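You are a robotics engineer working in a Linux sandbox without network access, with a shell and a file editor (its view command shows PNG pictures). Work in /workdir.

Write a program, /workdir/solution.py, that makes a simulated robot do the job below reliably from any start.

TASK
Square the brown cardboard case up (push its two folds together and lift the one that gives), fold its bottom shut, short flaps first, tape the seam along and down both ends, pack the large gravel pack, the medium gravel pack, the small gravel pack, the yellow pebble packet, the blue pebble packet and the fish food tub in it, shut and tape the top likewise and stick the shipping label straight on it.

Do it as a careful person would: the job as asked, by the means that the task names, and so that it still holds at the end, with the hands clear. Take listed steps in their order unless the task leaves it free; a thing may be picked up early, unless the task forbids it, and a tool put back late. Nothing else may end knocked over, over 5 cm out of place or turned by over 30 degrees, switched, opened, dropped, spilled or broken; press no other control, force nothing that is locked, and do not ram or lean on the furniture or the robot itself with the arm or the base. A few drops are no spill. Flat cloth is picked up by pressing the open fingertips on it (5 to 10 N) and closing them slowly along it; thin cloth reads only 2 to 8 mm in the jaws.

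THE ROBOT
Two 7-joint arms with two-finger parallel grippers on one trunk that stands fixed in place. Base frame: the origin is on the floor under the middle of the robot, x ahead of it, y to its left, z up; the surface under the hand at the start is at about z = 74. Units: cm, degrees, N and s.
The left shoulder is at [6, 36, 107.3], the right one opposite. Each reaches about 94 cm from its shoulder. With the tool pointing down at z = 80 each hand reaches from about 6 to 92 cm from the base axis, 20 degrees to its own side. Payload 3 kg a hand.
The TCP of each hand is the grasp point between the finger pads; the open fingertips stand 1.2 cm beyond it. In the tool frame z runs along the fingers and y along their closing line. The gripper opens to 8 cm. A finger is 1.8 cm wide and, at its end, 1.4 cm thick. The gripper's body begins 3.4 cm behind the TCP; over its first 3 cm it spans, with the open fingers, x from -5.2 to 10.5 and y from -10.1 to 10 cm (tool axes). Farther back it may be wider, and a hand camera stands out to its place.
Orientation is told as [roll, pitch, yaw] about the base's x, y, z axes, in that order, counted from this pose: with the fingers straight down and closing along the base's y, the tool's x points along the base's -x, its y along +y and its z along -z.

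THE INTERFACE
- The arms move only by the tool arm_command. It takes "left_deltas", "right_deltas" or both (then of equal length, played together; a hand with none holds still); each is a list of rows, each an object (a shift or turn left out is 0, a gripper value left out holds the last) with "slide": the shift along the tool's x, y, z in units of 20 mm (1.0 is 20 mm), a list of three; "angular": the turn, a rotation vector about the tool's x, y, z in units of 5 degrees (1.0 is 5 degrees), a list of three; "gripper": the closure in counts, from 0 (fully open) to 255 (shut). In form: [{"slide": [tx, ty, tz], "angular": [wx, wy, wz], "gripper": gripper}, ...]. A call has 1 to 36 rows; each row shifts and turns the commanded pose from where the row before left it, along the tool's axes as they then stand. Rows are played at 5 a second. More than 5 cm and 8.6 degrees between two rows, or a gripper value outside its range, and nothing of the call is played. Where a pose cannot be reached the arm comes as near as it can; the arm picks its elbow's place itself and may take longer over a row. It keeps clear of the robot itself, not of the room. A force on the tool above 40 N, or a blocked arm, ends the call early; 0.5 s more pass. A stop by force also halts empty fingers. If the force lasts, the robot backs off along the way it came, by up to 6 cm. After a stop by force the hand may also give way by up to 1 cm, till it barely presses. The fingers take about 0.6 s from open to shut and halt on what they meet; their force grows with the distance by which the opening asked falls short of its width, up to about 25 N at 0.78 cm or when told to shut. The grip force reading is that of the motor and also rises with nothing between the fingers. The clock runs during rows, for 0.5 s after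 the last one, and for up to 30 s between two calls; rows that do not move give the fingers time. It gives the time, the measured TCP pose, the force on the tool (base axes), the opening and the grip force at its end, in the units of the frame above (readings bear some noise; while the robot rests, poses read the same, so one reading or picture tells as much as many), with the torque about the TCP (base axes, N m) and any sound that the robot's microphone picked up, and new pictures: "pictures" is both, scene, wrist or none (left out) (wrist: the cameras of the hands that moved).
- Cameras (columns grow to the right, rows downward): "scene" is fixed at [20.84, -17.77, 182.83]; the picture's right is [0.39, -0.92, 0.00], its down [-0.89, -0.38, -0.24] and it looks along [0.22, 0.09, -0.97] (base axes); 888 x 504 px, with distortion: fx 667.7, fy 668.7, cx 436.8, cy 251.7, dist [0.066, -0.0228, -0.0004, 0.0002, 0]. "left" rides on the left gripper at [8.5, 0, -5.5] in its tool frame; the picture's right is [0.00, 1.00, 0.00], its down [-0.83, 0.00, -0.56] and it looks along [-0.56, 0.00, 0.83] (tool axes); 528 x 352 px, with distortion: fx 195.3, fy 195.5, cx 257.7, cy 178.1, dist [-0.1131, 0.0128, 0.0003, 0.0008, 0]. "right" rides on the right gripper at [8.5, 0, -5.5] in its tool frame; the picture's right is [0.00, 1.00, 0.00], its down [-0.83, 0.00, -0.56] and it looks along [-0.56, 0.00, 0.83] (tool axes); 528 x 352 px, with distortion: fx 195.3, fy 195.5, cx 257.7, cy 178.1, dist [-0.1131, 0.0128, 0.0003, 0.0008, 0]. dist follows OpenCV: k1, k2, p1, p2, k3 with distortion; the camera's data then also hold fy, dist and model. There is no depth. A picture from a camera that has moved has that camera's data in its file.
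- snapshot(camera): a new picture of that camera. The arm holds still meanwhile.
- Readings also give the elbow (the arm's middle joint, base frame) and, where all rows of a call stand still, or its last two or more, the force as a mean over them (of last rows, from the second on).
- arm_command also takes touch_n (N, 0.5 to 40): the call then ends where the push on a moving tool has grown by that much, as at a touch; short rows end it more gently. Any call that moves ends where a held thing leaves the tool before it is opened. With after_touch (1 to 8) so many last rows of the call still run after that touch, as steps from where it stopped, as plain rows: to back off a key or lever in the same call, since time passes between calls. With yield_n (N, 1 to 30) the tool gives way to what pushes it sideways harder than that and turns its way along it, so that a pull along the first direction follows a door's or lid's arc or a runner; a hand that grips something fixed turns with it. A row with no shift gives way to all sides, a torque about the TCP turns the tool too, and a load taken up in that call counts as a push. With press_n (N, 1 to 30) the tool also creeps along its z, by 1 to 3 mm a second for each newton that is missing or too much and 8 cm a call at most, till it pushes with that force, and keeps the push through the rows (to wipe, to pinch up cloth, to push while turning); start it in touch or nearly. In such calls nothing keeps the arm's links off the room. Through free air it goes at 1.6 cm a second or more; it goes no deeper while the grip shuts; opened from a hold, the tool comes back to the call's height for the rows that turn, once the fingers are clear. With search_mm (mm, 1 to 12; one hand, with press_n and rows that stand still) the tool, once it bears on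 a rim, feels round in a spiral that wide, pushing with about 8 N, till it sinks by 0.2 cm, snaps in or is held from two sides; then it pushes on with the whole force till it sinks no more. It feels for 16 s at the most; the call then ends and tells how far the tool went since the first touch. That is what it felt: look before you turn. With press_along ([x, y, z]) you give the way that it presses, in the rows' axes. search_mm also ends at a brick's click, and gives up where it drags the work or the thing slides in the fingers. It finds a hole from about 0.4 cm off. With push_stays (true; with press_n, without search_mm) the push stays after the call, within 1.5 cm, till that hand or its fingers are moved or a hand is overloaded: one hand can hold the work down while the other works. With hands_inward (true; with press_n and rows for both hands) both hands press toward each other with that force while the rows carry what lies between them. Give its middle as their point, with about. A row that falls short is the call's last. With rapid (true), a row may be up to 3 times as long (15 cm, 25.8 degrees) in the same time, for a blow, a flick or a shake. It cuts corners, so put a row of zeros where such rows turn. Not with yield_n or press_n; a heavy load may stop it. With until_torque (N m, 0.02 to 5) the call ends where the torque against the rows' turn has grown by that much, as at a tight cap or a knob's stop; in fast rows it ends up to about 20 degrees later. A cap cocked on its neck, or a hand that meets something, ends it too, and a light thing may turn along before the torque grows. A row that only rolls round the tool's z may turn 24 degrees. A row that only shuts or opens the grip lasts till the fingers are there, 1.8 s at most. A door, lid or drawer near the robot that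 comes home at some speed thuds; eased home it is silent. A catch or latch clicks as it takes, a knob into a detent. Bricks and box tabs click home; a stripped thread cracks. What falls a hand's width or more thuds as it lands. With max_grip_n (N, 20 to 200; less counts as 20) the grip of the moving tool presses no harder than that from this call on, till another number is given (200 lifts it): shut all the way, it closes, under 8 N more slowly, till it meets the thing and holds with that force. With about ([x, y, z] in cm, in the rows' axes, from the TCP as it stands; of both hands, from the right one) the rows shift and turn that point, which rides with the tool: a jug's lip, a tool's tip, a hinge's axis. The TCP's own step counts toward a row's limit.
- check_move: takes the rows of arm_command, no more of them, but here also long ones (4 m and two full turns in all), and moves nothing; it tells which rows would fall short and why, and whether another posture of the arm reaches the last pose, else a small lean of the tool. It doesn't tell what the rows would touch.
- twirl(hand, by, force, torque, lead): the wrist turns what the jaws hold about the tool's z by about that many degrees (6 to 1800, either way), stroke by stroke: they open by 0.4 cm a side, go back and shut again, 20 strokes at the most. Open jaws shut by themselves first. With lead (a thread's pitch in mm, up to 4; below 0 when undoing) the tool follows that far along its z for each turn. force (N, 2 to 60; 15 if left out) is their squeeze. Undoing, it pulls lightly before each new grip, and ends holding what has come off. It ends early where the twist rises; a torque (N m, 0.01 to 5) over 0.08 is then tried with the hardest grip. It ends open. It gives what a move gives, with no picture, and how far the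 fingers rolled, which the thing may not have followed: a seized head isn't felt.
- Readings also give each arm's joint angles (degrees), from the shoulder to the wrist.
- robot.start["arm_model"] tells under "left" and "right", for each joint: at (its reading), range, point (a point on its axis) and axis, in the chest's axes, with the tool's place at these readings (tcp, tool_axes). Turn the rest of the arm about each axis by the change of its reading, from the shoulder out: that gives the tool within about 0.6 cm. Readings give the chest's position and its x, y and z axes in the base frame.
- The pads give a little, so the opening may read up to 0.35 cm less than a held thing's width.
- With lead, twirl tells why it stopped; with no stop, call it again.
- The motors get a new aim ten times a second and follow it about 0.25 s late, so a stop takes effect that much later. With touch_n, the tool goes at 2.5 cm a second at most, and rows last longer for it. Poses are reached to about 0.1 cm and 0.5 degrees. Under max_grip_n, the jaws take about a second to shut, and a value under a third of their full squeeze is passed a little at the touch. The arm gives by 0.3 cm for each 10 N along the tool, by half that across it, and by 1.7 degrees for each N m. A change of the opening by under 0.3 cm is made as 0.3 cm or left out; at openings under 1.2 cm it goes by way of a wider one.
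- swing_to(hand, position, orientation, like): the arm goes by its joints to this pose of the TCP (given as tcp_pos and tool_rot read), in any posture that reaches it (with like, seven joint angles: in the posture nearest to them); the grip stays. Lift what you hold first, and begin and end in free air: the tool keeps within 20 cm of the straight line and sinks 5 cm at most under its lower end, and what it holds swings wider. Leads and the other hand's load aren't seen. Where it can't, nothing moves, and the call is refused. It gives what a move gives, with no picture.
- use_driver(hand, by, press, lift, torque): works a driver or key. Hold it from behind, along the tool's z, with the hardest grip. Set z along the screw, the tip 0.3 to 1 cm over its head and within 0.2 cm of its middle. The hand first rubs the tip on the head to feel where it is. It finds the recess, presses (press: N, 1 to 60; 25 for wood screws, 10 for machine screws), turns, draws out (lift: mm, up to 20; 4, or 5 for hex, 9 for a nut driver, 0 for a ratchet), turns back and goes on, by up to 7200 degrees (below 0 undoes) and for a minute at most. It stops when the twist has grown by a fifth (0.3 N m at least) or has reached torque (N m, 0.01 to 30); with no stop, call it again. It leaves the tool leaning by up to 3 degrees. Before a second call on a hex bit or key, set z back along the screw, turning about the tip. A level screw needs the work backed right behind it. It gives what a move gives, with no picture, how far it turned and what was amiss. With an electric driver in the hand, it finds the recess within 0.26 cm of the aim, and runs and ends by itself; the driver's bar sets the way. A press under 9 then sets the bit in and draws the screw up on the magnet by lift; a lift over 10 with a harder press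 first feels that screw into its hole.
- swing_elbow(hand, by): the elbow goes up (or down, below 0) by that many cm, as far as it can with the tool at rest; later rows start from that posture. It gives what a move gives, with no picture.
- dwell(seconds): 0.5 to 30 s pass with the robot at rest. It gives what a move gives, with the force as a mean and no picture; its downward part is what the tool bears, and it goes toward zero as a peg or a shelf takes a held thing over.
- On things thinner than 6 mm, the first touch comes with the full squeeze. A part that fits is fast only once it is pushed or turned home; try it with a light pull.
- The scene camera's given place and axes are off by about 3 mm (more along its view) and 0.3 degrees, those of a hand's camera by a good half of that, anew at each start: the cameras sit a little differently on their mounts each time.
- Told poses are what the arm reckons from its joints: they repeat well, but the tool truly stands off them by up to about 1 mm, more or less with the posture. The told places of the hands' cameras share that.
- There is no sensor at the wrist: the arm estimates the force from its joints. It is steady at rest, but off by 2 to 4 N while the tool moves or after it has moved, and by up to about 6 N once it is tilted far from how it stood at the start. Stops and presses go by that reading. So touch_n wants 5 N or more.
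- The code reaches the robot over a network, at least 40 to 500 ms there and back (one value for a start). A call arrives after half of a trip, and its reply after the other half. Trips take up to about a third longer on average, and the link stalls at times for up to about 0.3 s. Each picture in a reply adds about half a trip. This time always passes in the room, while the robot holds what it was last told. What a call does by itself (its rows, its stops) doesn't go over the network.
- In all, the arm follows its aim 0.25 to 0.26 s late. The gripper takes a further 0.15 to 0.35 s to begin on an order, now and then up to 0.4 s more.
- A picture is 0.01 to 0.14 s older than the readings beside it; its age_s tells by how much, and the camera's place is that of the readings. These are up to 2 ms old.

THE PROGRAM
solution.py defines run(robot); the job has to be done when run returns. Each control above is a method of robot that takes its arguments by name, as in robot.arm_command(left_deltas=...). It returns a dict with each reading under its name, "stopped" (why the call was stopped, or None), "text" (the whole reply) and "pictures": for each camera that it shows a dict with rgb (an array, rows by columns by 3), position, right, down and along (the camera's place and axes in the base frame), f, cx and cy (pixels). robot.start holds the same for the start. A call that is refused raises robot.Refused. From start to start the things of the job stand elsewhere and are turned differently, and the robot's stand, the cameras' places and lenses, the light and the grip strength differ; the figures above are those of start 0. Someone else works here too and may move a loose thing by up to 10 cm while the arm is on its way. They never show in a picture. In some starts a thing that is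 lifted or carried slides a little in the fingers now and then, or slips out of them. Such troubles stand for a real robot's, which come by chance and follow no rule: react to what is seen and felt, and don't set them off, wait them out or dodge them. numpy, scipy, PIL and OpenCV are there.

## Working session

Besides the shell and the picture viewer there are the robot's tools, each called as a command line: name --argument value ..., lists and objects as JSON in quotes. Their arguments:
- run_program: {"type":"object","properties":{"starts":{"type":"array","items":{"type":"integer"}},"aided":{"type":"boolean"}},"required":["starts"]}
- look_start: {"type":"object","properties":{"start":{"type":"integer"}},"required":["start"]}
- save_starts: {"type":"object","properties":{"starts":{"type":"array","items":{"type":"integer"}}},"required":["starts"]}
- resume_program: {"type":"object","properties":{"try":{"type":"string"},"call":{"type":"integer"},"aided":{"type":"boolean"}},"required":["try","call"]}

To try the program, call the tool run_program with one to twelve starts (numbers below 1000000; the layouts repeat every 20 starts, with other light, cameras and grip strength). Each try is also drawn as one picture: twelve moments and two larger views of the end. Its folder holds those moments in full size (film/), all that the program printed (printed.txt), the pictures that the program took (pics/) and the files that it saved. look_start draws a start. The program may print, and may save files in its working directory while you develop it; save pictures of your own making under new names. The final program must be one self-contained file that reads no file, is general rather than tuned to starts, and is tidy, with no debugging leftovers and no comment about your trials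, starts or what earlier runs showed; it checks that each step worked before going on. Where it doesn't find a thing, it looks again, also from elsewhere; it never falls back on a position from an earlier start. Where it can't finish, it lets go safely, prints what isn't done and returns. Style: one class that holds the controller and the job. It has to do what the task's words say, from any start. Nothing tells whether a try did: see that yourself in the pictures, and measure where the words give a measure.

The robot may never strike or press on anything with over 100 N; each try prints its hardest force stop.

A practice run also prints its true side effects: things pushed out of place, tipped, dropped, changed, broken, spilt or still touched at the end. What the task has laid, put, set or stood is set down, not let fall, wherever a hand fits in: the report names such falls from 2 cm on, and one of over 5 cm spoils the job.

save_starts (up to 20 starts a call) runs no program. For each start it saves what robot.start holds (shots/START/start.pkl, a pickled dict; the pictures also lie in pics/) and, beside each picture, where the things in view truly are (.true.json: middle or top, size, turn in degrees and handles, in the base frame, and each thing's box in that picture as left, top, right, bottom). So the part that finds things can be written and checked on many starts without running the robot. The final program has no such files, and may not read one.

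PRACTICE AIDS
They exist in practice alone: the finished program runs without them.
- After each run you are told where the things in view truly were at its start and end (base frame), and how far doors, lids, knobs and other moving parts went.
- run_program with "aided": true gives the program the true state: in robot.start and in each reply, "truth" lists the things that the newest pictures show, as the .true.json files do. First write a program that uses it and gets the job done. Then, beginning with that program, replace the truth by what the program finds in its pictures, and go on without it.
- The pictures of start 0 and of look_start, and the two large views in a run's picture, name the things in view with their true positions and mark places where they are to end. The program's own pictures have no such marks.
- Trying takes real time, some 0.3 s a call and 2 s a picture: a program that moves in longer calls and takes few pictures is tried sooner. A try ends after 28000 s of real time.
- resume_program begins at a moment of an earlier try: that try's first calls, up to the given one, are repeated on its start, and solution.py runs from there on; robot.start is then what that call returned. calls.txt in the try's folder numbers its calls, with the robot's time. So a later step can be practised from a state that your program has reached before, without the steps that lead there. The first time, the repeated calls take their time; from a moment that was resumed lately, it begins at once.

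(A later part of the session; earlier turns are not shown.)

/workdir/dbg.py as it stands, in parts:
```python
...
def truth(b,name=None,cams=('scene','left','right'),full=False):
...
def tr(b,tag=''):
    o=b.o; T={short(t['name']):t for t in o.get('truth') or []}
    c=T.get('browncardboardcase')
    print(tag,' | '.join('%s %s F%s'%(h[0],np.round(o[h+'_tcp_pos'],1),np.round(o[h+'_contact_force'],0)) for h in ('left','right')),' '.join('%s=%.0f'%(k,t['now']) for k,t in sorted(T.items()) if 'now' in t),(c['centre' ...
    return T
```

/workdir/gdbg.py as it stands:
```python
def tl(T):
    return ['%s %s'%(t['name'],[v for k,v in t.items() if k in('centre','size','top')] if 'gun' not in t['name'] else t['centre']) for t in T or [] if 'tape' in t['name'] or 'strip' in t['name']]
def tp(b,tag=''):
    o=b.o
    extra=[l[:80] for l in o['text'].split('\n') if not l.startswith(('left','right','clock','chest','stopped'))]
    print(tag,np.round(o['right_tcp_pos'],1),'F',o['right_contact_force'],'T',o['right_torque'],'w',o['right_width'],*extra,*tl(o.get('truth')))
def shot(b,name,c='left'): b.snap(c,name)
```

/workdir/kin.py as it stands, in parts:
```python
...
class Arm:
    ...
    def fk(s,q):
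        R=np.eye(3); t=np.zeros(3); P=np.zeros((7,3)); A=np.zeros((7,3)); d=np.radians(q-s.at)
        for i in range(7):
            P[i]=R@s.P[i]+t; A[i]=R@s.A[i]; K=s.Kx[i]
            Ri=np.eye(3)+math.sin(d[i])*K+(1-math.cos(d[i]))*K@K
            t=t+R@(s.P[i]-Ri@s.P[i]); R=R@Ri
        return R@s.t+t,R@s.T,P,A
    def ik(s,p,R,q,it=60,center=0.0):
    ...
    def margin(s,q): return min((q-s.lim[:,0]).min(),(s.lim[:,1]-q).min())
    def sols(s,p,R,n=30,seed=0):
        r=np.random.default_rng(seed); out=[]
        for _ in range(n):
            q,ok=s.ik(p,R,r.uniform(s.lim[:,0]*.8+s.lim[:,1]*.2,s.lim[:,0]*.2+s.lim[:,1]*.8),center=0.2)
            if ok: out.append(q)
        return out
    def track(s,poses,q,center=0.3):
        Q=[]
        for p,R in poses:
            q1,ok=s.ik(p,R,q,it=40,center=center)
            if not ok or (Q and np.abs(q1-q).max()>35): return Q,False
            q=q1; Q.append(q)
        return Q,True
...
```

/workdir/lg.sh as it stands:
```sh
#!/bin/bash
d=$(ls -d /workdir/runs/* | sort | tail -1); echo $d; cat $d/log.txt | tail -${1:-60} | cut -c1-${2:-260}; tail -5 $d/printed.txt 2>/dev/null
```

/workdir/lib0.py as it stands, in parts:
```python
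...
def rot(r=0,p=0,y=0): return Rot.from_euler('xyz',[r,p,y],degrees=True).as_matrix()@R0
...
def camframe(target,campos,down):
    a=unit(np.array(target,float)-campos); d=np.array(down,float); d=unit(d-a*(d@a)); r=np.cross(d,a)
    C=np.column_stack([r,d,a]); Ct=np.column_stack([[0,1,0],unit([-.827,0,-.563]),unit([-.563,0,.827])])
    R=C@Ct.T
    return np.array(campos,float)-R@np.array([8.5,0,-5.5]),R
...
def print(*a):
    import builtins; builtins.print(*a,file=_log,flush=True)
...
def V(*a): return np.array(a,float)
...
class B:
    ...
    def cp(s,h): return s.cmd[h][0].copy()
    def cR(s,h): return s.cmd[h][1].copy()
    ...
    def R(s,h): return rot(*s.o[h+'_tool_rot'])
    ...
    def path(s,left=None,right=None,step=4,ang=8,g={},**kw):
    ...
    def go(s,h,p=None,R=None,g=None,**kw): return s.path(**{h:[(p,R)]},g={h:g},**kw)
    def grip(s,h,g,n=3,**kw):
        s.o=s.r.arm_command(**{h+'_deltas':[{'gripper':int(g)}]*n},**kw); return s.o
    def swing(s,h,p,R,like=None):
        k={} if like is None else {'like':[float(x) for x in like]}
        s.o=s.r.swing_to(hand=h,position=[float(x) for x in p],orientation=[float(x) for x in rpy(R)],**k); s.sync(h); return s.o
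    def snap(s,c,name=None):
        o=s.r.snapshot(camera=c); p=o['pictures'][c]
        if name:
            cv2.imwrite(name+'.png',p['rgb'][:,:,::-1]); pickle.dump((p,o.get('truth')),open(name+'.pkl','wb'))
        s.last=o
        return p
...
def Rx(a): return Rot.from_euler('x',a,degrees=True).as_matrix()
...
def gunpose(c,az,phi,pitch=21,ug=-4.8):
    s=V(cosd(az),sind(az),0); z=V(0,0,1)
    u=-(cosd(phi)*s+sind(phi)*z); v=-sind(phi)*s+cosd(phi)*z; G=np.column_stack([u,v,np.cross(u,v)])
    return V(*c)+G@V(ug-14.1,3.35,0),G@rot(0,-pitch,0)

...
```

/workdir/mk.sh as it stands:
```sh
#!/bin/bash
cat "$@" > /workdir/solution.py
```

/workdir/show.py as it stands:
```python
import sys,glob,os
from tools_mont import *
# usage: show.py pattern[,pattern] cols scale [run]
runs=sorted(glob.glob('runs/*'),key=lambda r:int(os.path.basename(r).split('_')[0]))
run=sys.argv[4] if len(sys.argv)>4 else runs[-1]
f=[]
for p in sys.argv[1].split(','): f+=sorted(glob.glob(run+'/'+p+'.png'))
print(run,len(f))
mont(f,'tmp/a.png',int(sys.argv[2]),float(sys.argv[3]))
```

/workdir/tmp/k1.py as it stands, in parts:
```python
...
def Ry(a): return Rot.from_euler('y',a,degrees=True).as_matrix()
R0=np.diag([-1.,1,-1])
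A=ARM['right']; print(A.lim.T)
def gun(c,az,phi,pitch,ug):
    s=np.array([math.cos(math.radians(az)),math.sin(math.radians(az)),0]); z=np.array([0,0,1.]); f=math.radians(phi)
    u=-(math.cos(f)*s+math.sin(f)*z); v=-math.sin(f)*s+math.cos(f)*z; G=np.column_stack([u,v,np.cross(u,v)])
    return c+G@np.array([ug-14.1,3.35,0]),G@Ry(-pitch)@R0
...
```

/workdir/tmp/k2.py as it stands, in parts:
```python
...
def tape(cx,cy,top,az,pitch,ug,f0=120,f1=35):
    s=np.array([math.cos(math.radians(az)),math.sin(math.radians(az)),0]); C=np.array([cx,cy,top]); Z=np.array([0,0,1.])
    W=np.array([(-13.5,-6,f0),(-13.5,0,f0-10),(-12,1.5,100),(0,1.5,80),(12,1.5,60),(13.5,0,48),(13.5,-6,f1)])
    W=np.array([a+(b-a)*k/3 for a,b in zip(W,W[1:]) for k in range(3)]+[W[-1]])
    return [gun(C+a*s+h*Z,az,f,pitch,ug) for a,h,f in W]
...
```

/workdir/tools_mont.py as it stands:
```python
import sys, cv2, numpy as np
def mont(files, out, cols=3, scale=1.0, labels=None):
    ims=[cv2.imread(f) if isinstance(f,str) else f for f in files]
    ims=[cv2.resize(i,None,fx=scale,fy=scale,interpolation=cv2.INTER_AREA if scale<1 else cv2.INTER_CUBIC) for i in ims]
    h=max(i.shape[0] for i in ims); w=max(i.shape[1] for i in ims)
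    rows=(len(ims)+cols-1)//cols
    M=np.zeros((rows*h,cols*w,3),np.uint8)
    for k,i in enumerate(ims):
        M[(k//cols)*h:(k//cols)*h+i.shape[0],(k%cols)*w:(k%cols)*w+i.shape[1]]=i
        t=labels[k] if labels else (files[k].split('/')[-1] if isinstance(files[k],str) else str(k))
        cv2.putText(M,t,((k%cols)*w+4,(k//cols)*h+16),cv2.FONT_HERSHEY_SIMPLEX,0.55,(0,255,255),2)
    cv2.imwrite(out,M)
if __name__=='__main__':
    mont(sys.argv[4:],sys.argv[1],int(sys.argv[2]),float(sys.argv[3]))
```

```bash
cd /workdir && ./lg.sh 70 260 | sed 's/[a-z][BT]=-\?0 //g; s/[lrb]W=\(89\|90\|91\) //g'; tail -2 runs/034*/calls.txt
```

```text
/workdir/runs/034_start0
at l [50.2 -9.7 97. ] F[-1. -0.  1.] | r [ 50.1 -50.1  96.9] F[0. 1. 2.] ([42.0, -29.8, 87.0], -90.0, 90)
30 l [ 50.2 -14.8  96.2] F[-2.  3.  4.] | r [ 50.2 -45.1  96.2] F[ 1. -2.  6.] lB=29 rB=30 ([42.0, -29.9, 87.0], -90.0, 90)
60 l [ 50.1 -16.2  94. ] F[-2.  0.  5.] | r [ 50.2 -43.7  94. ] F[1. 0. 8.] lB=58 rB=59 ([42.0, -29.9, 87.0], -90.0, 90)
90 l [ 50.1 -16.5  92.1] F[-3.  3.  6.] | r [ 50.2 -43.4  92. ] F[ 0. -3.  7.] lB=87 rB=89 ([42.1, -29.9, 87.0], -90.0, 90)
110 l [ 50.1 -17.1  91.1] F[-3.  1.  6.] | r [ 50.2 -42.8  91. ] F[-0. -2.  7.] lB=104 rB=105 ([42.1, -29.9, 87.0], -90.0, 90)
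130 l [ 50.1 -16.7  89.9] F[-2. -2.  6.] | r [ 50.2 -43.2  89.8] F[-1.  2.  6.] lB=124 rB=125 ([42.0, -29.9, 87.0], -90.0, 90)
138 l [ 50.1 -16.4  89.5] F[-2. -3.  4.] | r [ 50.2 -43.5  89.4] F[-1.  4.  5.] lB=132 rB=133 ([42.0, -29.9, 87.0], -90.0, 90)
145 l [ 50.1 -16.1  89.2] F[-2. -2.  4.] | r [ 50.2 -43.8  89.1] F[-1.  3.  5.] lB=138 rB=140 ([42.0, -29.9, 87.0], -90.0, 90)
held l [ 50.1 -15.9  89.1] F[-2. -2.  3.] | r [ 50.2 -44.   89. ] F[-0.  4.  4.] lB=142 rB=142 ([42.0, -29.9, 87.0], -90.0, 90)
back l [ 50.1 -15.7  92.8] F[-0. -0.  0.] | r [ 50.1 -44.3  92.8] F[2. 1. 1.] lB=86 rB=86 ([42.0, -30.0, 87.0], -90.0, 90)
up l [ 50.2 -12.6 104.9] F[-2.  1. -1.] | r [ 50.2 -47.3 104.8] F[-0.  0. -1.] lB=86 rB=86 ([42.0, -30.0, 87.0], -90.0, 90)
[11.5, -37.7, 139.51]
[13.7, -62.19, 125.1] [89.7, -60.2, -72.5, 115.0, -56.3, 91.7, -150.0]
at l [ 38.8 -27.5  99.1] F[-1.  0.  0.] | r [ 61.6 -32.4  99. ] F[-0. -1.  2.] bT=1 lB=86 rB=86 ([42.0, -30.0, 87.0], -90.0, 90)
20 l [ 42.6 -27.5  98.7] F[-6.  0.  1.] | r [ 57.8 -32.4  98.6] F[ 5. -0.  2.] bB=19 fB=18 lB=86 rB=86 ([42.0, -30.0, 87.0], -90.0, 90)
40 l [ 44.2 -27.5  97.4] F[-3. -1.  5.] | r [ 56.3 -32.4  97.3] F[ 2. -1.  9.] bB=38 fB=37 lB=86 rB=86 ([42.0, -30.0, 87.0], -90.0, 90)
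60 l [ 46.3 -27.6  96.4] F[-7.  0.  2.] | r [ 54.1 -32.4  96.4] F[ 6. -0.  2.] bB=57 fB=58 lB=88 rB=88 ([41.9, -30.0, 87.0], -91.0, 90)
80 l [ 46.8 -27.4  94.9] F[ 2. -1.  6.] | r [ 53.6 -32.4  94.7] F[-3. -0.  7.] bB=78 fB=76 lB=89 rB=89 ([42.0, -30.0, 87.0], -90.0, 90)
90 l [ 46.8 -27.4  94. ] F[3. 1. 5.] | r [ 53.7 -32.4  93.9] F[-4. -1.  6.] bB=88 fB=86 lB=90 rB=90 ([42.0, -30.0, 87.0], -90.0, 90)
93 l [ 46.8 -27.4  93.8] F[ 2. -0.  6.] | r [ 53.7 -32.4  93.7] F[-4. -1.  8.] bB=90 fB=89 lB=90 rB=90 ([42.0, -30.0, 87.0], -90.0, 90)
   g1 bB=90 bT=2 fB=89 lB=90 rB=90 ('browncardboardcase', [42.0, -30.0, 87.0], -90.0, 90) ('inside', [50.2, -30.0, 91.5], -90.0, None)
[2.41, 5.09, 117.29] [26.58, -57.31, 120.99]
back l [ 43.  -27.5  96.8] F[-0.  0.  1.] | r [ 57.5 -32.4  96.7] F[-1. -0. -0.] bB=53 bT=2 fB=53 lB=88 rB=88 ([42.0, -30.0, 87.0], -90.0, 90)
up l [ 39.9 -27.4 104.8] F[ 0. -0. -1.] | r [ 59.5 -32.4 104.7] F[-1. -1. -0.] bB=53 bT=2 fB=53 lB=88 rB=88 ([42.0, -30.0, 87.0], -90.0, 90)
   s3 bB=53 bT=2 fB=53 fT=1 lB=88 rB=88 ('browncardboardcase', [42.0, -30.0, 87.0], -90.0, 90)
      bB [55.1, -30.2, 94.5] [-0.01, -1.0, 0.0] [58.3, -30.2, 92.0]
      bT [58.2, -30.2, 78.0] [0.01, 1.0, 0.0] [58.3, -30.2, 82.1]
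      bW [58.3, -30.2, 87.0] [0.0, 0.0, 1.0] [58.1, -42.2, 87.0]
      fB [45.2, -30.0, 94.5] [0.01, 1.0, 0.0] [42.0, -30.0, 92.0]
      fT [42.1, -30.0, 78.0] [-0.01, -1.0, 0.0] [42.0, -30.0, 82.1]
      lB [50.2, -22.0, 91.9] [1.0, -0.01, 0.0] [50.3, -17.9, 91.7]
      lW [50.3, -17.9, 87.0] [0.0, 0.0, 1.0] [58.3, -18.2, 87.0]
      rB [50.1, -38.2, 91.9] [-1.0, 0.01, 0.0] [50.1, -42.3, 91.7]
85 192.8 s snapshot
86 192.9 s snapshot
```

```bash
cd /workdir
cat tmp/k2.py; ls runs/013_start0 runs/014_start0 runs/015_start0 | head -70; ls tmp
```

```text
import sys; sys.path.insert(0,'/workdir'); sys.path.insert(0,'/workdir/tmp')
from k1 import *
def tape(cx,cy,top,az,pitch,ug,f0=120,f1=35):
    s=np.array([math.cos(math.radians(az)),math.sin(math.radians(az)),0]); C=np.array([cx,cy,top]); Z=np.array([0,0,1.])
    W=np.array([(-13.5,-6,f0),(-13.5,0,f0-10),(-12,1.5,100),(0,1.5,80),(12,1.5,60),(13.5,0,48),(13.5,-6,f1)])
    W=np.array([a+(b-a)*k/3 for a,b in zip(W,W[1:]) for k in range(3)]+[W[-1]])
    return [gun(C+a*s+h*Z,az,f,pitch,ug) for a,h,f in W]
if __name__=='__main__':
  for pitch,ug in ((21,-4.8),(43,-9)):
   for top in (84,92):
    for cx,cy in ((42,-30),(48,-30),(54,-30),(60,-24)):
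      out=[]
      for az in (-120,-90,-60,60,75,90,105,120,135,150,180):
        P=tape(cx,cy,top,az,pitch,ug); best=-1
        for q in A.sols(*P[9],n=6):
            Q1,o1=A.track(P[9:],q); Q2,o2=A.track(P[9::-1],q)
            if o1 and o2: best=max(best,min(A.margin(x) for x in Q1+Q2))
        out.append('%d:%.0f'%(az,best))
      print(pitch,top,cx,cy,' '.join(out),flush=True)
runs/013_start0:
calls.txt
film
film.png
log.txt
pics
printed.txt
solution.py
t0.pkl
t0.png
t1.pkl
t1.png
t2_1.pkl
t2_1.png
t2_3.pkl
t2_3.png
t2_5.pkl
t2_5.png
t3.pkl
t3.png
t4_100.pkl
t4_100.png
t4_110.pkl
t4_110.png
t4_120.pkl
t4_120.png
t4_130.pkl
t4_130.png
t4_140.pkl
t4_140.png
t5_0.pkl
t5_0.png
t5_1.pkl
t5_1.png
t5_2.pkl
t5_2.png
t5_3.pkl
t5_3.png

runs/014_start0:
calls.txt
film
film.png
log.txt
pics
printed.txt
solution.py
t0.pkl
t0.png
t2_1.pkl
t2_1.png
t2_3.pkl
t2_3.png
t2_5.pkl
t2_5.png
t3.pkl
t3.png
t4_100.pkl
t4_100.png
t4_110.pkl
t4_110.png
t4_120.pkl
t4_120.png
t4_130.pkl
t4_130.png
t4_135.pkl
t4_135.png
t5_0.pkl
t5_0.png
t5_1.pkl
a.png
b.png
k1.py
k2.py
rights.png
scenes.png
```

```bash
cd /workdir && cat tmp/k1.py; python3 show.py 't0,t2_3,t3,t4_120' 2 1.2 runs/014_start0; python3 - <<'E'
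import cv2
im=cv2.imread('/workdir/start0/pics/000_right.png'); print(im.shape)
E
```

```text
import sys; sys.path.insert(0,'/workdir')
from kin import *
np.set_printoptions(precision=0,suppress=True,linewidth=200)
def Ry(a): return Rot.from_euler('y',a,degrees=True).as_matrix()
R0=np.diag([-1.,1,-1])
A=ARM['right']; print(A.lim.T)
def gun(c,az,phi,pitch,ug):
    s=np.array([math.cos(math.radians(az)),math.sin(math.radians(az)),0]); z=np.array([0,0,1.]); f=math.radians(phi)
    u=-(math.cos(f)*s+math.sin(f)*z); v=-math.sin(f)*s+math.cos(f)*z; G=np.column_stack([u,v,np.cross(u,v)])
    return c+G@np.array([ug-14.1,3.35,0]),G@Ry(-pitch)@R0
def tape(cx,cy,az,pitch,ug):
    s=np.array([math.cos(math.radians(az)),math.sin(math.radians(az)),0]); C=np.array([cx,cy,85.]); Z=np.array([0,0,1.])
    W=[(-13.2,-6,120),(-13.2,-3,115),(-13.2,0,110),(-12,1.2,100),(-6,1.2,90),(0,1.2,80),(6,1.2,70),(12,1.2,60),(13.2,0,48),(13.2,-3,36),(13.2,-6,25)]
    return [gun(C+a*s+h*Z,az,f,pitch,ug) for a,h,f in W]
if __name__=='__main__':
  for pitch,ug in ((21,-4.8),(43,-9),(90,-12.5)):
    for cx,cy in ((45,-25),(55,-20)):
      out=[]
      for az in range(-180,180,30):
        P=tape(cx,cy,az,pitch,ug); best=-1
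        for q in A.sols(*P[5],n=6):
            Q1,o1=A.track(P[5:],q); Q2,o2=A.track(P[5::-1],q)
            if o1 and o2: best=max(best,min(A.margin(x) for x in Q1+Q2))
        out.append('%d:%.0f'%(az,best))
      print(pitch,cx,cy,' '.join(out),flush=True)
runs/014_start0 4
(352, 528, 3)
```

View /workdir/tmp/a.png

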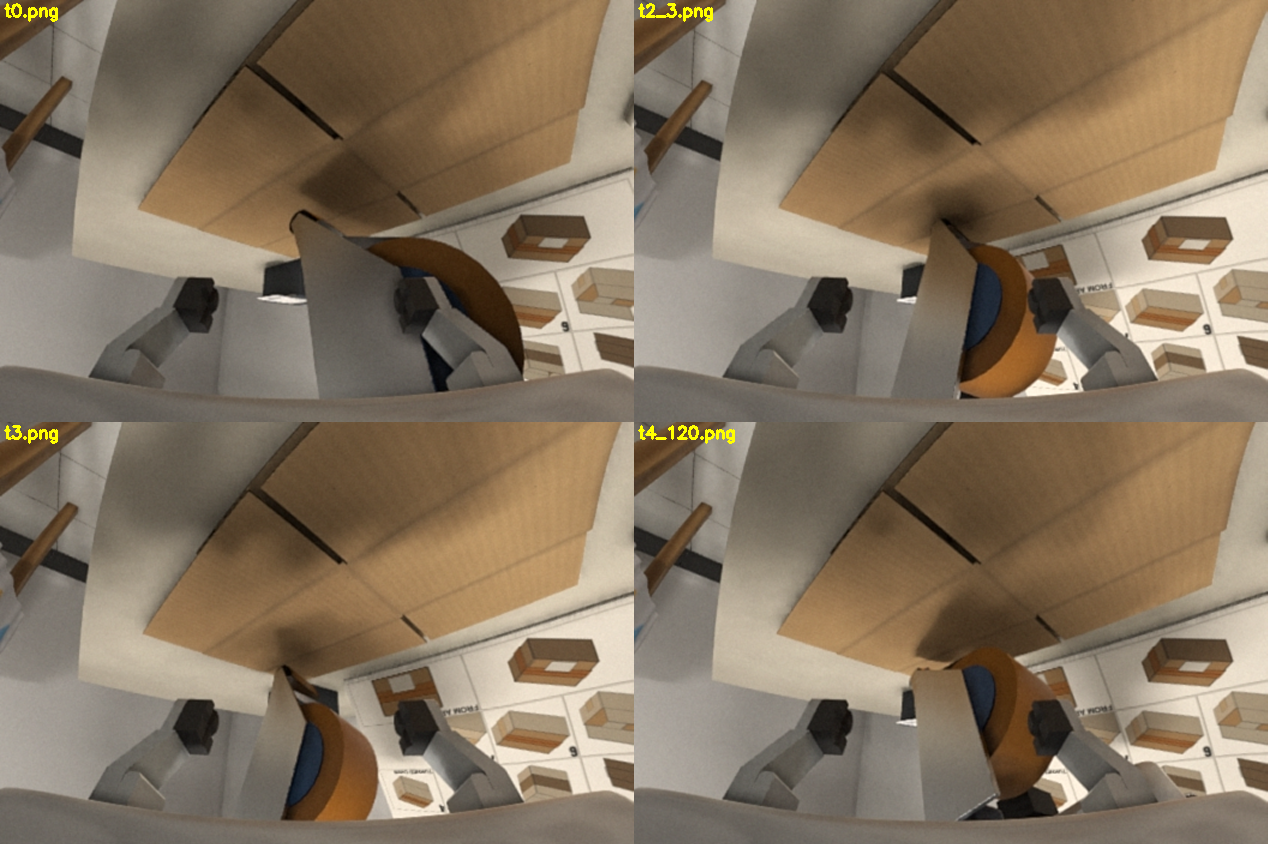

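```bash
cd /workdir && cat > tmp/k3.py <<'E'
import sys; sys.path.insert(0,'/workdir'); sys.path.insert(0,'/workdir/tmp')
from k1 import *
from k2 import tape
from scipy.spatial.transform import Slerp
def Rz(a): return Rot.from_euler('z',a,degrees=True).as_matrix()
G=Rz(10); h=np.array([49,-67,76.9])+G@[-4.8,-1.7,0]; R=G@Ry(-21)@R0
q0,ok=A.ik(h+[0,0,25],R,np.array([-30,10,0,120,0,60,-40.]),center=.2); print(q0,ok)
p1,R1=gun(np.array([50,-48,92.]),90,100,21,-4.8)
w=Rot.from_matrix(R1@R.T).as_rotvec(); n=np.linalg.norm(w); print(w/n*100,np.degrees(n))
for ww in (w,w/n*(n-2*np.pi)):
    P=[((h+[0,0,25])*(1-t)+p1*t,Rot.from_rotvec(ww*t).as_matrix()@R) for t in np.linspace(0,1,30)]
    Q,ok=A.track(P,q0); print(ok,len(Q),P[15][1][:,2]*100)
    for q in Q[::5]+Q[-1:]: print('  ',q,A.margin(q))
    if ok:
        for top in (92,84):
            Q2,ok=A.track(tape(50,-30,top,90,21,-4.8),Q[-1]); print(' tape',ok)
            for q in Q2[::3]: print('     ',q,round(A.margin(q)),A.fk(q)[2][3])
print('all')
for q in A.sols(*tape(50,-30,92,90,21,-4.8)[9],n=16): print(q,A.fk(q)[2][3])
E
python3 tmp/k3.py
```

```text
[[-164.  -99. -164.    6. -164.  -33. -209.]
 [ 164.   99.  164.  174.  164.  179.  119.]]
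[-37.  -7.  -7. 139.  26.  39. -73.] True
[-70. -12.  70.] 165.89395573943364
True 30 [ 69. -30. -66.]
   [-37.  -7.  -7. 139.  26.  39. -73.] 35.25186133170229
   [-34. -13.  -5. 148.  22.  23. -91.] 26.321819376692986
   [ -25.  -17.   -7.  155.   25.    5. -115.] 18.831311195839447
   [   3.  -21.  -31.  161.   25.  -13. -142.] 13.275469065658399
   [  19.  -25.  -51.  165.   -3.  -25. -152.] 7.946089388874867
   [  29.  -28.  -68.  164.  -29.  -30. -163.] 2.7859179710525375
   [  36.  -34.  -78.  160.  -49.  -27. -174.] 5.863131095702954
 tape False
      [  57.  -50. -108.  158.  -53.  -29. -174.] 4 [ -1. -62. 126.]
      [  42.  -39.  -84.  162.  -47.  -27. -170.] 6 [ -3. -55. 133.]
      [  25.  -29.  -58.  166.  -38.  -31. -172.] 2 [ -1. -47. 137.]
 tape False
      [  67.  -60. -121.  156.  -48.  -33. -191.] 0 [  1. -66. 119.]
True 30 [ 62.  52. -59.]
   [-37.  -7.  -7. 139.  26.  39. -73.] 35.25186133170229
   [-38.  -6.  -8. 133.  34.  55. -48.] 40.87557685846849
   [-39.  -5.  -9. 132.  46.  64. -25.] 41.81997359058178
   [-39.  -8.  -9. 137.  60.  66.  -2.] 37.263354869114806
   [-38. -14.  -7. 145.  78.  61.  21.] 29.24396800360404
   [-34. -22.  -3. 152.  97.  48.  44.] 22.072400199954217
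   [-29. -26.   2. 153. 114.  32.  62.] 20.68786675997913
 tape True
      [-29. -11.  -6. 154. 116.  49.  65.] 20 [  7. -38. 140.]
      [-24. -25.  -2. 155. 114.  35.  69.] 19 [  0. -34. 139.]
      [-20. -31.   4. 155. 122.  23.  62.] 19 [ -3. -32. 139.]
      [-37. -47.  56. 151. 148.   7.  59.] 16 [ -6. -18. 132.]
      [-49. -52.  91. 130. 134. -19.  81.] 14 [ -4. -12. 127.]
      [-57. -55. 104. 120. 134. -28.  75.] 5 [ -2.  -9. 124.]
      [-65. -68. 115. 111. 139. -33.  71.] 0 [ -0.  -5. 116.]
 tape True
      [-31.   3.  -6. 153. 123.  57.  53.] 21 [ 14. -42. 138.]
      [-27. -14.  -2. 156. 125.  43.  53.] 18 [  6. -36. 140.]
      [-23. -22.   5. 158. 136.  32.  43.] 16 [  2. -34. 140.]
      [-49. -55.  73. 156. 160.  19.  62.] 4 [ -4. -12. 127.]
      [-53. -65. 100. 133. 140. -11.  89.] 22 [ -5.  -8. 119.]
      [-60. -66. 111. 122. 136. -24.  86.] 9 [ -2.  -6. 118.]
      [-68. -76. 122. 108. 139. -33.  80.] 0 [  1.  -4. 111.]
all
[-49. -72.  70. 158. 126.  26. 101.] [ -7.  -9. 120.]
[   9.  -34.   -5.  154. -137.   13.  -53.] [ -5. -38. 138.]
[  65.  -66.  -55.  163. -125.   52.  -99.] [  1. -63. 125.]
[-49. -73.  70. 158. 126.  27. 103.] [ -7.  -9. 119.]
[  10.  -34.   -7.  154. -136.   13.  -55.] [ -5. -39. 138.]
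[ -43.  -41.   45.  171.  -21.  -33. -147.] [ -2. -20. 135.]
[  29.  -38.  -25.  157. -128.   22.  -71.] [ -4. -46. 137.]
[  62.  -62.  -53.  163. -125.   49.  -96.] [ -0. -62. 126.]
[   2.  -34.    1.  153. -140.   11.  -46.] [ -5. -36. 138.]
[ -17.  -29.   34.  171.   20.  -33. -186.] [ -1. -29. 138.]
[  47.  -47.  -40.  160. -125.   33.  -83.] [ -3. -53. 133.]
[  62.  -62.  -53.  162. -125.   48.  -96.] [ -0. -62. 127.]
[  -9.  -34.   14.  151. -150.    7.  -31.] [ -5. -32. 138.]
[  77.  -88.  -64.  166. -131.   71. -113.] [  6. -68. 112.]
[  55.  -53.  -47.  161. -124.   40.  -90.] [ -2. -58. 131.]
[  46.  -47.  -40.  160. -125.   33.  -83.] [ -3. -53. 134.]
```

```bash
cd /workdir && cat > gun.py <<'E'
NAT={'left':[0,0,0,125,0,55,0],'right':[0,0,0,125,0,55,0]}
def holdseam(b,c,top,y=8,lean=20,dz=0.):
    R=Rx(-lean)@rot(0,0,-90); p=V(c[0],c[1]+y,top+0.1+dz)-R@V(0.9,0,1.2)
    return p,R
def turn_to(b,h,p1,R1,long=False,n=30):
    p0,R0_=b.cp(h),b.cR(h); w=Rot.from_matrix(R1@R0_.T).as_rotvec(); a=np.linalg.norm(w)
    if long: w=w/a*(a-2*np.pi)
    b.path(**{h:[(p0+(p1-p0)*t,Rot.from_rotvec(w*t).as_matrix()@R0_) for t in np.linspace(0,1,n+1)[1:]]})
E
cat > e13.py <<'E'
def main(b):
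    c=V(50.15,-30.1); top=92.15
    b.path(left=[(V(38,-5,112),rot())],right=[(V(58,-50,112),rot(0,0,170))])
    b.swing('right',V(52,-62,100),rot(0,0,10),[-35,0,0,125,0,55,-45])
    p,R=holdseam(b,c,top)
    b.swing('left',p+V(0,2,14),R,[-45,15,0,100,0,60,45]); print(b.o['left_joint angles'],b.o['left_elbow'])
    b.go('left',p+V(0,0,6),step=2); b.snap('scene')
    for dz in (4,2,1,0.3,0,-0.3): b.go('left',p+V(0,0,dz),step=.5); tr(b,dz)
    G=Rz(10); g0=V(49,-67,76.9); nose=g0+G@V(13,-3.5,0)
    for i,(d,dn) in enumerate(((V(-1,0,11),V(1,0,0)),(V(-3,-8,9),V(1,0,-1)))):
        b.go('right',*camframe(nose,nose+G@d+V(0,0,2),dn)); shot(b,'n%d'%i,'right')
    h=g0+G@V(-4.8,-1.7,0); R=G@rot(0,-21,0)
    b.go('right',h-R[:,2]*12,R)
    b.go('right',h,step=2); b.grip('right',255,5); tp(b,'grip')
    b.go('right',h+V(0,0,25),step=1.5); tp(b,'lift')
    turn_to(b,'right',*gunpose((50.15,-50,93),90,100),long=True); tp(b,'up'); print(b.o['right_joint angles'])
    truth(b,'u')
E
./mk.sh lib0.py dbg.py gdbg.py steps.py gun.py e13.py
```

```text
(no output)
```

resume_program --try "runs/034_start0" --call 86 --aided true

```text
start 0: the program ran to its end; ended at 214 s after 17 calls; force stops 1, the hardest at 54 N; side effects: order box back bottom is still touched; order box front bottom is still touched; picture: runs/035_start0/film.png
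truly, at the start (base frame, cm): large gravel pack middle [37.7, 2.0, 76.3], turned -92.0 degrees; brown cardboard case inside top [44.5, -20.0, 82.3], turned -90.0 degrees; medium gravel pack middle [46.0, 2.0, 76.0], turned -89.0 degrees; small gravel pack middle [54.3, 2.0, 75.8], turned -86.0 degrees; yellow pebble packet middle [37.7, 12.7, 75.7], turned -88.0 degrees; blue pebble packet middle [46.0, 12.7, 75.7], turned -93.0 degrees; fish food tub middle [54.3, 12.7, 76.3], turned -90.0 degrees; shipping label middle [66.5, -55.0, 81.5], turned -90.0 degrees; brown cardboard case back wall middle [49.0, -36.0, 75.0], turned to 178.0 degrees (shut 90.0, open 0.0); brown cardboard case back bottom flap middle [40.0, -36.0, 75.0], turned to 0.0 degrees (shut 90.0, open 0.0); brown cardboard case back top flap middle [58.0, -36.0, 75.0], turned to 0.0 degrees (shut 90.0, open 0.0); order tray middle [46.0, 6.5, 74.6], turned -90.0 degrees; brown cardboard case front bottom flap middle [40.0, -20.0, 74.1], turned to 0.0 degrees (shut 90.0, open 0.0); brown cardboard case front top flap middle [58.0, -20.0, 74.1], turned to 0.0 degrees (shut 90.0, open 0.0); brown cardboard case left bottom flap middle [40.3, -16.0, 74.8], turned to 0.0 degrees (shut 90.0, open 0.0); brown cardboard case left wall middle [49.0, -16.0, 74.8], turned to 2.0 degrees (shut 90.0, open 0.0)
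truly, at the end (base frame, cm): brown cardboard case middle [42.0, -30.0, 87.0], turned -90.0 degrees; large gravel pack middle [37.7, 2.0, 76.3], turned -92.0 degrees; brown cardboard case inside top [50.2, -30.1, 91.5], turned -90.0 degrees; small gravel pack middle [54.3, 2.0, 75.8], turned -86.0 degrees; yellow pebble packet middle [37.7, 12.7, 75.7], turned -88.0 degrees; fish food tub middle [54.3, 12.7, 76.3], turned -90.0 degrees; shipping label middle [66.5, -55.0, 81.5], turned -90.0 degrees; brown cardboard case left bottom flap middle [50.2, -22.0, 91.7], turned to 89.6 degrees (shut 90.0, open 0.0); brown cardboard case left wall middle [50.3, -17.9, 87.0], turned to 89.7 degrees (shut 90.0, open 0.0); brown cardboard case front bottom flap middle [46.1, -30.0, 92.2], turned to 87.0 degrees (shut 90.0, open 0.0); brown cardboard case back bottom flap middle [54.3, -30.2, 92.2], turned to 87.0 degrees (shut 90.0, open 0.0); brown cardboard case back wall middle [58.3, -30.2, 87.0], turned to 90.3 degrees (shut 90.0, open 0.0); label feeder middle [70.0, -55.0, 77.7], turned -90.0 degrees; blue tape gun middle [49.0, -67.0, 76.9], turned 10.0 degrees; brown cardboard case right bottom flap middle [50.1, -38.2, 91.7], turned to 89.5 degrees (shut 90.0, open 0.0); brown cardboard case left top flap middle [50.3, -17.9, 78.3], turned to 0.0 degrees (shut 90.0, open 0.0)
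truly, parts that move: brown cardboard case back wall turns from 90 (shut) to 0 (open) degrees: 178 at the start, 45.2 to 178 on the way, 90.3 at the end; brown cardboard case back bottom flap turns from 90 (shut) to 0 (open) degrees: 0 at the start, 0 to 90.3 on the way, 87 at the end; brown cardboard case back top flap turns from 90 (shut) to 0 (open) degrees: 0 at the start, -0.2 to 1.7 on the way, 1.6 at the end; brown cardboard case front bottom flap turns from 90 (shut) to 0 (open) degrees: 0 at the start, 0 to 89.1 on the way, 87 at the end; brown cardboard case front top flap turns from 90 (shut) to 0 (open) degrees: 0 at the start, 0 to 3 on the way, 0.6 at the end; brown cardboard case left bottom flap turns from 90 (shut) to 0 (open) degrees: 0 at the start, 0 to 141.9 on the way, 89.6 at the end; brown cardboard case left wall turns from 90 (shut) to 0 (open) degrees: 2 at the start, 2 to 134.8 on the way, 89.7 at the end; brown cardboard case left top flap turns from 90 (shut) to 0 (open) degrees: 0 at the start, 0 to 0 on the way, 0 at the end
```

```bash
cd /workdir && ./lg.sh 70 260 | sed 's/[a-z][BT]=-\?0 //g; s/[lrb]W=\(89\|90\|91\) //g'; tail -2 runs/035*/calls.txt; python3 - <<'E'
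import cv2,numpy as np,glob
r=sorted(glob.glob('/workdir/runs/*'))[-1]
a=[cv2.resize(cv2.imread(r+'/n%d.png'%i)[40:300,110:420],None,fx=2.7,fy=2.7,interpolation=cv2.INTER_CUBIC) for i in (0,1)]
top=np.hstack(a); u=cv2.imread(glob.glob(r+'/u.png')[0] if glob.glob(r+'/u.png') else r+'/abort.png'); u=cv2.resize(u,(top.shape[1],int(352*top.shape[1]/u.shape[1])))
cv2.imwrite('/workdir/tmp/a.png',np.vstack([top,u]))
E
```

```text
/workdir/runs/035_start0
[-0.4, 39.3, 64.1, 91.6, -28.2, 54.1, -24.0] [28.79, 28.7, 129.5]
4 l [ 50.1 -22.6  97.6] F[-2.  0.  1.] | r [ 52. -62. 100.] F[1. 0. 0.] bB=53 fB=53 lB=88 rB=88 ([42.0, -30.0, 87.0], -90.0, 90)
2 l [ 50.1 -22.6  95.9] F[-3.  0.  4.] | r [ 52. -62. 100.] F[1. 0. 0.] bB=62 fB=61 lB=88 rB=88 ([42.0, -30.0, 87.0], -90.0, 90)
1 l [ 50.1 -22.6  95. ] F[-1. -1.  7.] | r [ 52. -62. 100.] F[1. 0. 0.] bB=72 fB=71 lB=89 rB=89 ([42.0, -30.0, 87.0], -90.0, 90)
0.3 l [ 50.2 -22.6  94.5] F[-2. -1.  9.] | r [ 52. -62. 100.] F[ 1. -0. -0.] bB=78 fB=78 lB=89 rB=89 ([42.0, -30.0, 87.0], -90.0, 90)
0 l [ 50.2 -22.6  94.2] F[-1. -1. 10.] | r [ 52. -62. 100.] F[1. 0. 0.] bB=82 fB=82 lB=89 rB=89 ([42.0, -30.0, 87.0], -90.0, 90)
-0.3 l [ 50.2 -22.6  93.9] F[-1. -0. 11.] | r [ 52. -62. 100.] F[1. 0. 0.] bB=86 fB=86 lB=90 rB=90 ([42.0, -30.0, 87.0], -90.0, 90)
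  short right [ 65.82 -69.1   80.76] [ 65.14 -72.93  79.49] [ 8.3 31.4 -1.2] [47.68 41.5  -5.64] ['right hand out of reach, approached as far as the arm can: row 2 (row 2: the arm is stretched; short by 0.6 cm and 6.0 degrees)', "right joints allow a turn abou
ABORT ['right hand out of reach, approached as far as the arm can: row 2 (row 2: the arm is stretched; short by 0.6 cm and 6.0 degrees)', "right joints allow a turn about the tool's z of: [140.0, -190.0]"]
 t=213.6 l p[50.18, -22.61, 93.83] r[0.0, -20.2, -90.0] F[-2.8, -1.8, 8.0] w7.94 | r p[65.82, -69.1, 80.76] r[8.3, 31.4, -1.2] F[-0.4, -0.3, 0.6] w8.02
[8.2, 48.7, 52.6, 93.8, -35.4, 40.9, -20.9] [-26.9, 80.0, -0.6, 24.7, -5.2, 107.2, -23.8] [31.82, 25.72, 124.41] [35.0, -50.81, 104.7]
   abort bB=87 fB=87 lB=90 rB=90 ('browncardboardcase', [42.0, -30.0, 87.0], -90.0, 90) ('inside', [50.2, -30.1, 91.5], -90.0, None) ('bluetapegun', [49.0, -67.0, 76.9], 10.0, 0)
102 213.9 s snapshot
103 214.0 s snapshot
[ WARN:0@0.018] global loadsave.cpp:275 findDecoder imread_('/workdir/runs/035_start0/n1.png'): can't open/read file: check file path/integrity
Traceback (most recent call last):
  File "<stdin>", line 3, in <module>
TypeError: 'NoneType' object is not subscriptable
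```

View /workdir/tmp/a.png

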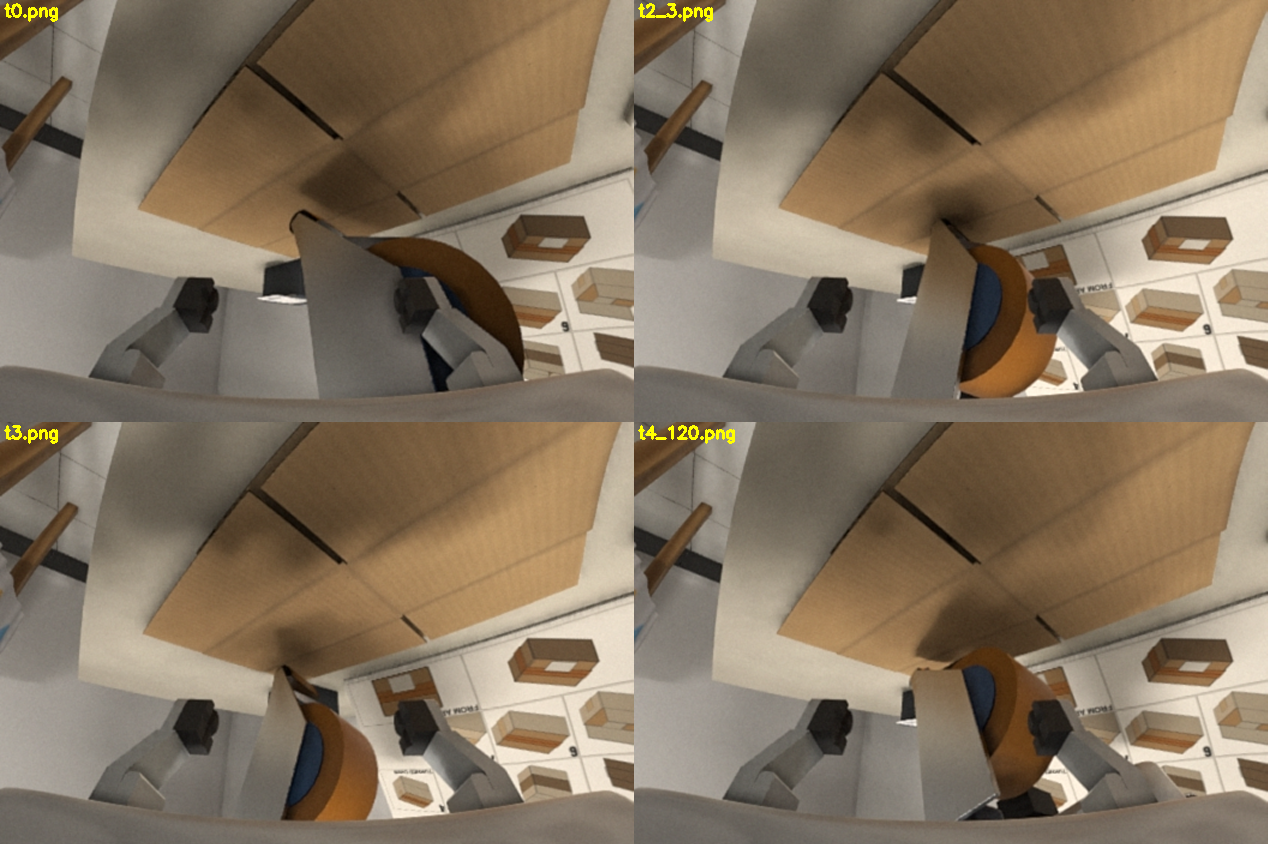

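```bash
cd /workdir && cat > e13.py <<'E'
def main(b):
    c=V(50.15,-30.1); top=92.15
    b.go('right',V(55,-66,95),rot(0,0,10))
    b.go('left',b.cp('left')-V(0,0,.4),step=.3); tr(b)
    G=Rz(10); g0=V(49,-67,76.9)
    h=g0+G@V(-4.8,-1.7,0); R=G@rot(0,-21,0)
    b.go('right',h-R[:,2]*12,R)
    b.go('right',h,step=2); b.grip('right',255,5); tp(b,'grip')
    b.go('right',h+V(0,0,25),step=1.5); tp(b,'lift')
    turn_to(b,'right',*gunpose((50.15,-50,93),90,100),long=True); tp(b,'up'); print(b.o['right_joint angles'])
    truth(b,'u')
E
./mk.sh lib0.py dbg.py gdbg.py steps.py gun.py e13.py
```

```text
(no output)
```

resume_program --try "runs/035_start0" --call 103 --aided true

```text
start 0: the program ran to its end; ended at 234 s after 10 calls; force stops 0; side effects: order box back bottom is still touched; order box front bottom is still touched; tape gun is still touched; picture: runs/036_start0/film.png
truly, at the start (base frame, cm): large gravel pack middle [37.7, 2.0, 76.3], turned -92.0 degrees; brown cardboard case inside top [44.5, -20.0, 82.3], turned -90.0 degrees; medium gravel pack middle [46.0, 2.0, 76.0], turned -89.0 degrees; small gravel pack middle [54.3, 2.0, 75.8], turned -86.0 degrees; yellow pebble packet middle [37.7, 12.7, 75.7], turned -88.0 degrees; blue pebble packet middle [46.0, 12.7, 75.7], turned -93.0 degrees; fish food tub middle [54.3, 12.7, 76.3], turned -90.0 degrees; shipping label middle [66.5, -55.0, 81.5], turned -90.0 degrees; brown cardboard case back wall middle [49.0, -36.0, 75.0], turned to 178.0 degrees (shut 90.0, open 0.0); brown cardboard case back bottom flap middle [40.0, -36.0, 75.0], turned to 0.0 degrees (shut 90.0, open 0.0); brown cardboard case back top flap middle [58.0, -36.0, 75.0], turned to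 0.0 degrees (shut 90.0, open 0.0); order tray middle [46.0, 6.5, 74.6], turned -90.0 degrees; brown cardboard case front bottom flap middle [40.0, -20.0, 74.1], turned to 0.0 degrees (shut 90.0, open 0.0); brown cardboard case front top flap middle [58.0, -20.0, 74.1], turned to 0.0 degrees (shut 90.0, open 0.0); brown cardboard case left bottom flap middle [40.3, -16.0, 74.8], turned to 0.0 degrees (shut 90.0, open 0.0); brown cardboard case left wall middle [49.0, -16.0, 74.8], turned to 2.0 degrees (shut 90.0, open 0.0)
truly, at the end (base frame, cm): brown cardboard case middle [42.0, -30.0, 87.0], turned -90.0 degrees; large gravel pack middle [37.7, 2.0, 76.3], turned -92.0 degrees; brown cardboard case inside top [50.2, -30.1, 91.5], turned -90.0 degrees; medium gravel pack middle [46.0, 2.0, 76.0], turned -89.0 degrees; small gravel pack middle [54.3, 2.0, 75.8], turned -86.0 degrees; yellow pebble packet middle [37.7, 12.7, 75.7], turned -88.0 degrees; blue pebble packet middle [46.0, 12.7, 75.7], turned -93.0 degrees; fish food tub middle [54.3, 12.7, 76.3], turned -90.0 degrees; shipping label middle [66.5, -55.0, 81.5], turned -90.0 degrees; brown cardboard case left bottom flap middle [50.2, -22.0, 91.7], turned to 90.0 degrees (shut 90.0, open 0.0); blue tape gun middle [50.3, -57.4, 105.8], turned 89.0 degrees; brown cardboard case left wall middle [50.3, -18.0, 87.0], turned to 89.7 degrees (shut 90.0, open 0.0); brown cardboard case front bottom flap middle [46.1, -30.1, 92.0], turned to 90.3 degrees (shut 90.0, open 0.0); brown cardboard case back bottom flap middle [54.3, -30.2, 92.0], turned to 90.3 degrees (shut 90.0, open 0.0); brown cardboard case back wall middle [58.3, -30.2, 87.0], turned to 90.3 degrees (shut 90.0, open 0.0); brown cardboard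 case right bottom flap middle [50.1, -38.2, 91.7], turned to 90.0 degrees (shut 90.0, open 0.0)
truly, parts that move: brown cardboard case back wall turns from 90 (shut) to 0 (open) degrees: 178 at the start, 90.3 to 178 on the way, 90.3 at the end; brown cardboard case back bottom flap turns from 90 (shut) to 0 (open) degrees: 0 at the start, 0 to 90.3 on the way, 90.3 at the end; brown cardboard case back top flap turns from 90 (shut) to 0 (open) degrees: 0 at the start, 0 to 1.6 on the way, 1.5 at the end; brown cardboard case front bottom flap turns from 90 (shut) to 0 (open) degrees: 0 at the start, 0 to 90.3 on the way, 90.3 at the end; brown cardboard case front top flap turns from 90 (shut) to 0 (open) degrees: 0 at the start, 0 to 0.9 on the way, 0.7 at the end; brown cardboard case left bottom flap turns from 90 (shut) to 0 (open) degrees: 0 at the start, 0 to 90 on the way, 90 at the end; brown cardboard case left wall turns from 90 (shut) to 0 (open) degrees: 2 at the start, 2 to 89.7 on the way, 89.7 at the end; brown cardboard case right bottom flap turns from 90 (shut) to 0 (open) degrees: 87.6 at the start, 87.6 to 90 on the way, 90 at the end
```

```bash
cd /workdir && ./lg.sh 70 260 | sed 's/[a-z][BT]=-\?0 //g; s/[lrb]W=\(89\|90\|91\) //g'; tail -2 runs/036*/calls.txt; python3 - <<'E'
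import cv2,numpy as np,glob
r=sorted(glob.glob('/workdir/runs/*'))[-1]
top=cv2.resize(cv2.imread('/workdir/runs/035_start0/n0.png')[40:300,60:480],None,fx=3,fy=3,interpolation=cv2.INTER_CUBIC)
u=cv2.imread(glob.glob(r+'/u.png')[0] if glob.glob(r+'/u.png') else r+'/abort.png'); u=cv2.resize(u,(top.shape[1],int(352*top.shape[1]/u.shape[1])))
cv2.imwrite('/workdir/tmp/a.png',np.vstack([top,u]))
E
```

```text
/workdir/runs/036_start0
 l [ 50.1 -22.6  93.6] F[-2. -2. 12.] | r [ 55. -66.  95.] F[ 1. -1.  0.] bB=90 fB=90 fT=1 lB=90 rB=90 ([42.0, -30.0, 87.0], -90.0, 90)
grip [ 44.6 -69.4  76.9] F [2.1, -1.8, 1.0] T [-0.21, 0.4, 0.11] w 2.2 stops so far: 1, the hardest at 54 N blue tape gun [49.2, -66.8, 76.9]
lift [ 44.6 -69.5 101.8] F [1.4, -1.6, -4.8] T [-0.14, 0.59, 0.06] w 2.2 stops so far: 1, the hardest at 54 N blue tape gun [49.3, -66.9, 101.8]
up [ 50.3 -56.6 111. ] F [1.9, -0.5, -4.0] T [0.01, 0.13, 0.03] w 2.2 stops so far: 1, the hardest at 54 N blue tape gun [50.3, -57.4, 105.8]
[-38.8, -25.0, 8.9, 151.6, 110.7, 36.0, 66.0]
   u bB=90 fB=90 fT=1 lB=90 rB=90 ('browncardboardcase', [42.0, -30.0, 87.0], -90.0, 90) ('inside', [50.2, -30.1, 91.5], -90.0, None) ('bluetapegun', [50.3, -57.4, 105.8], 89.0, 90)
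112 233.8 s snapshot
113 233.9 s snapshot
```

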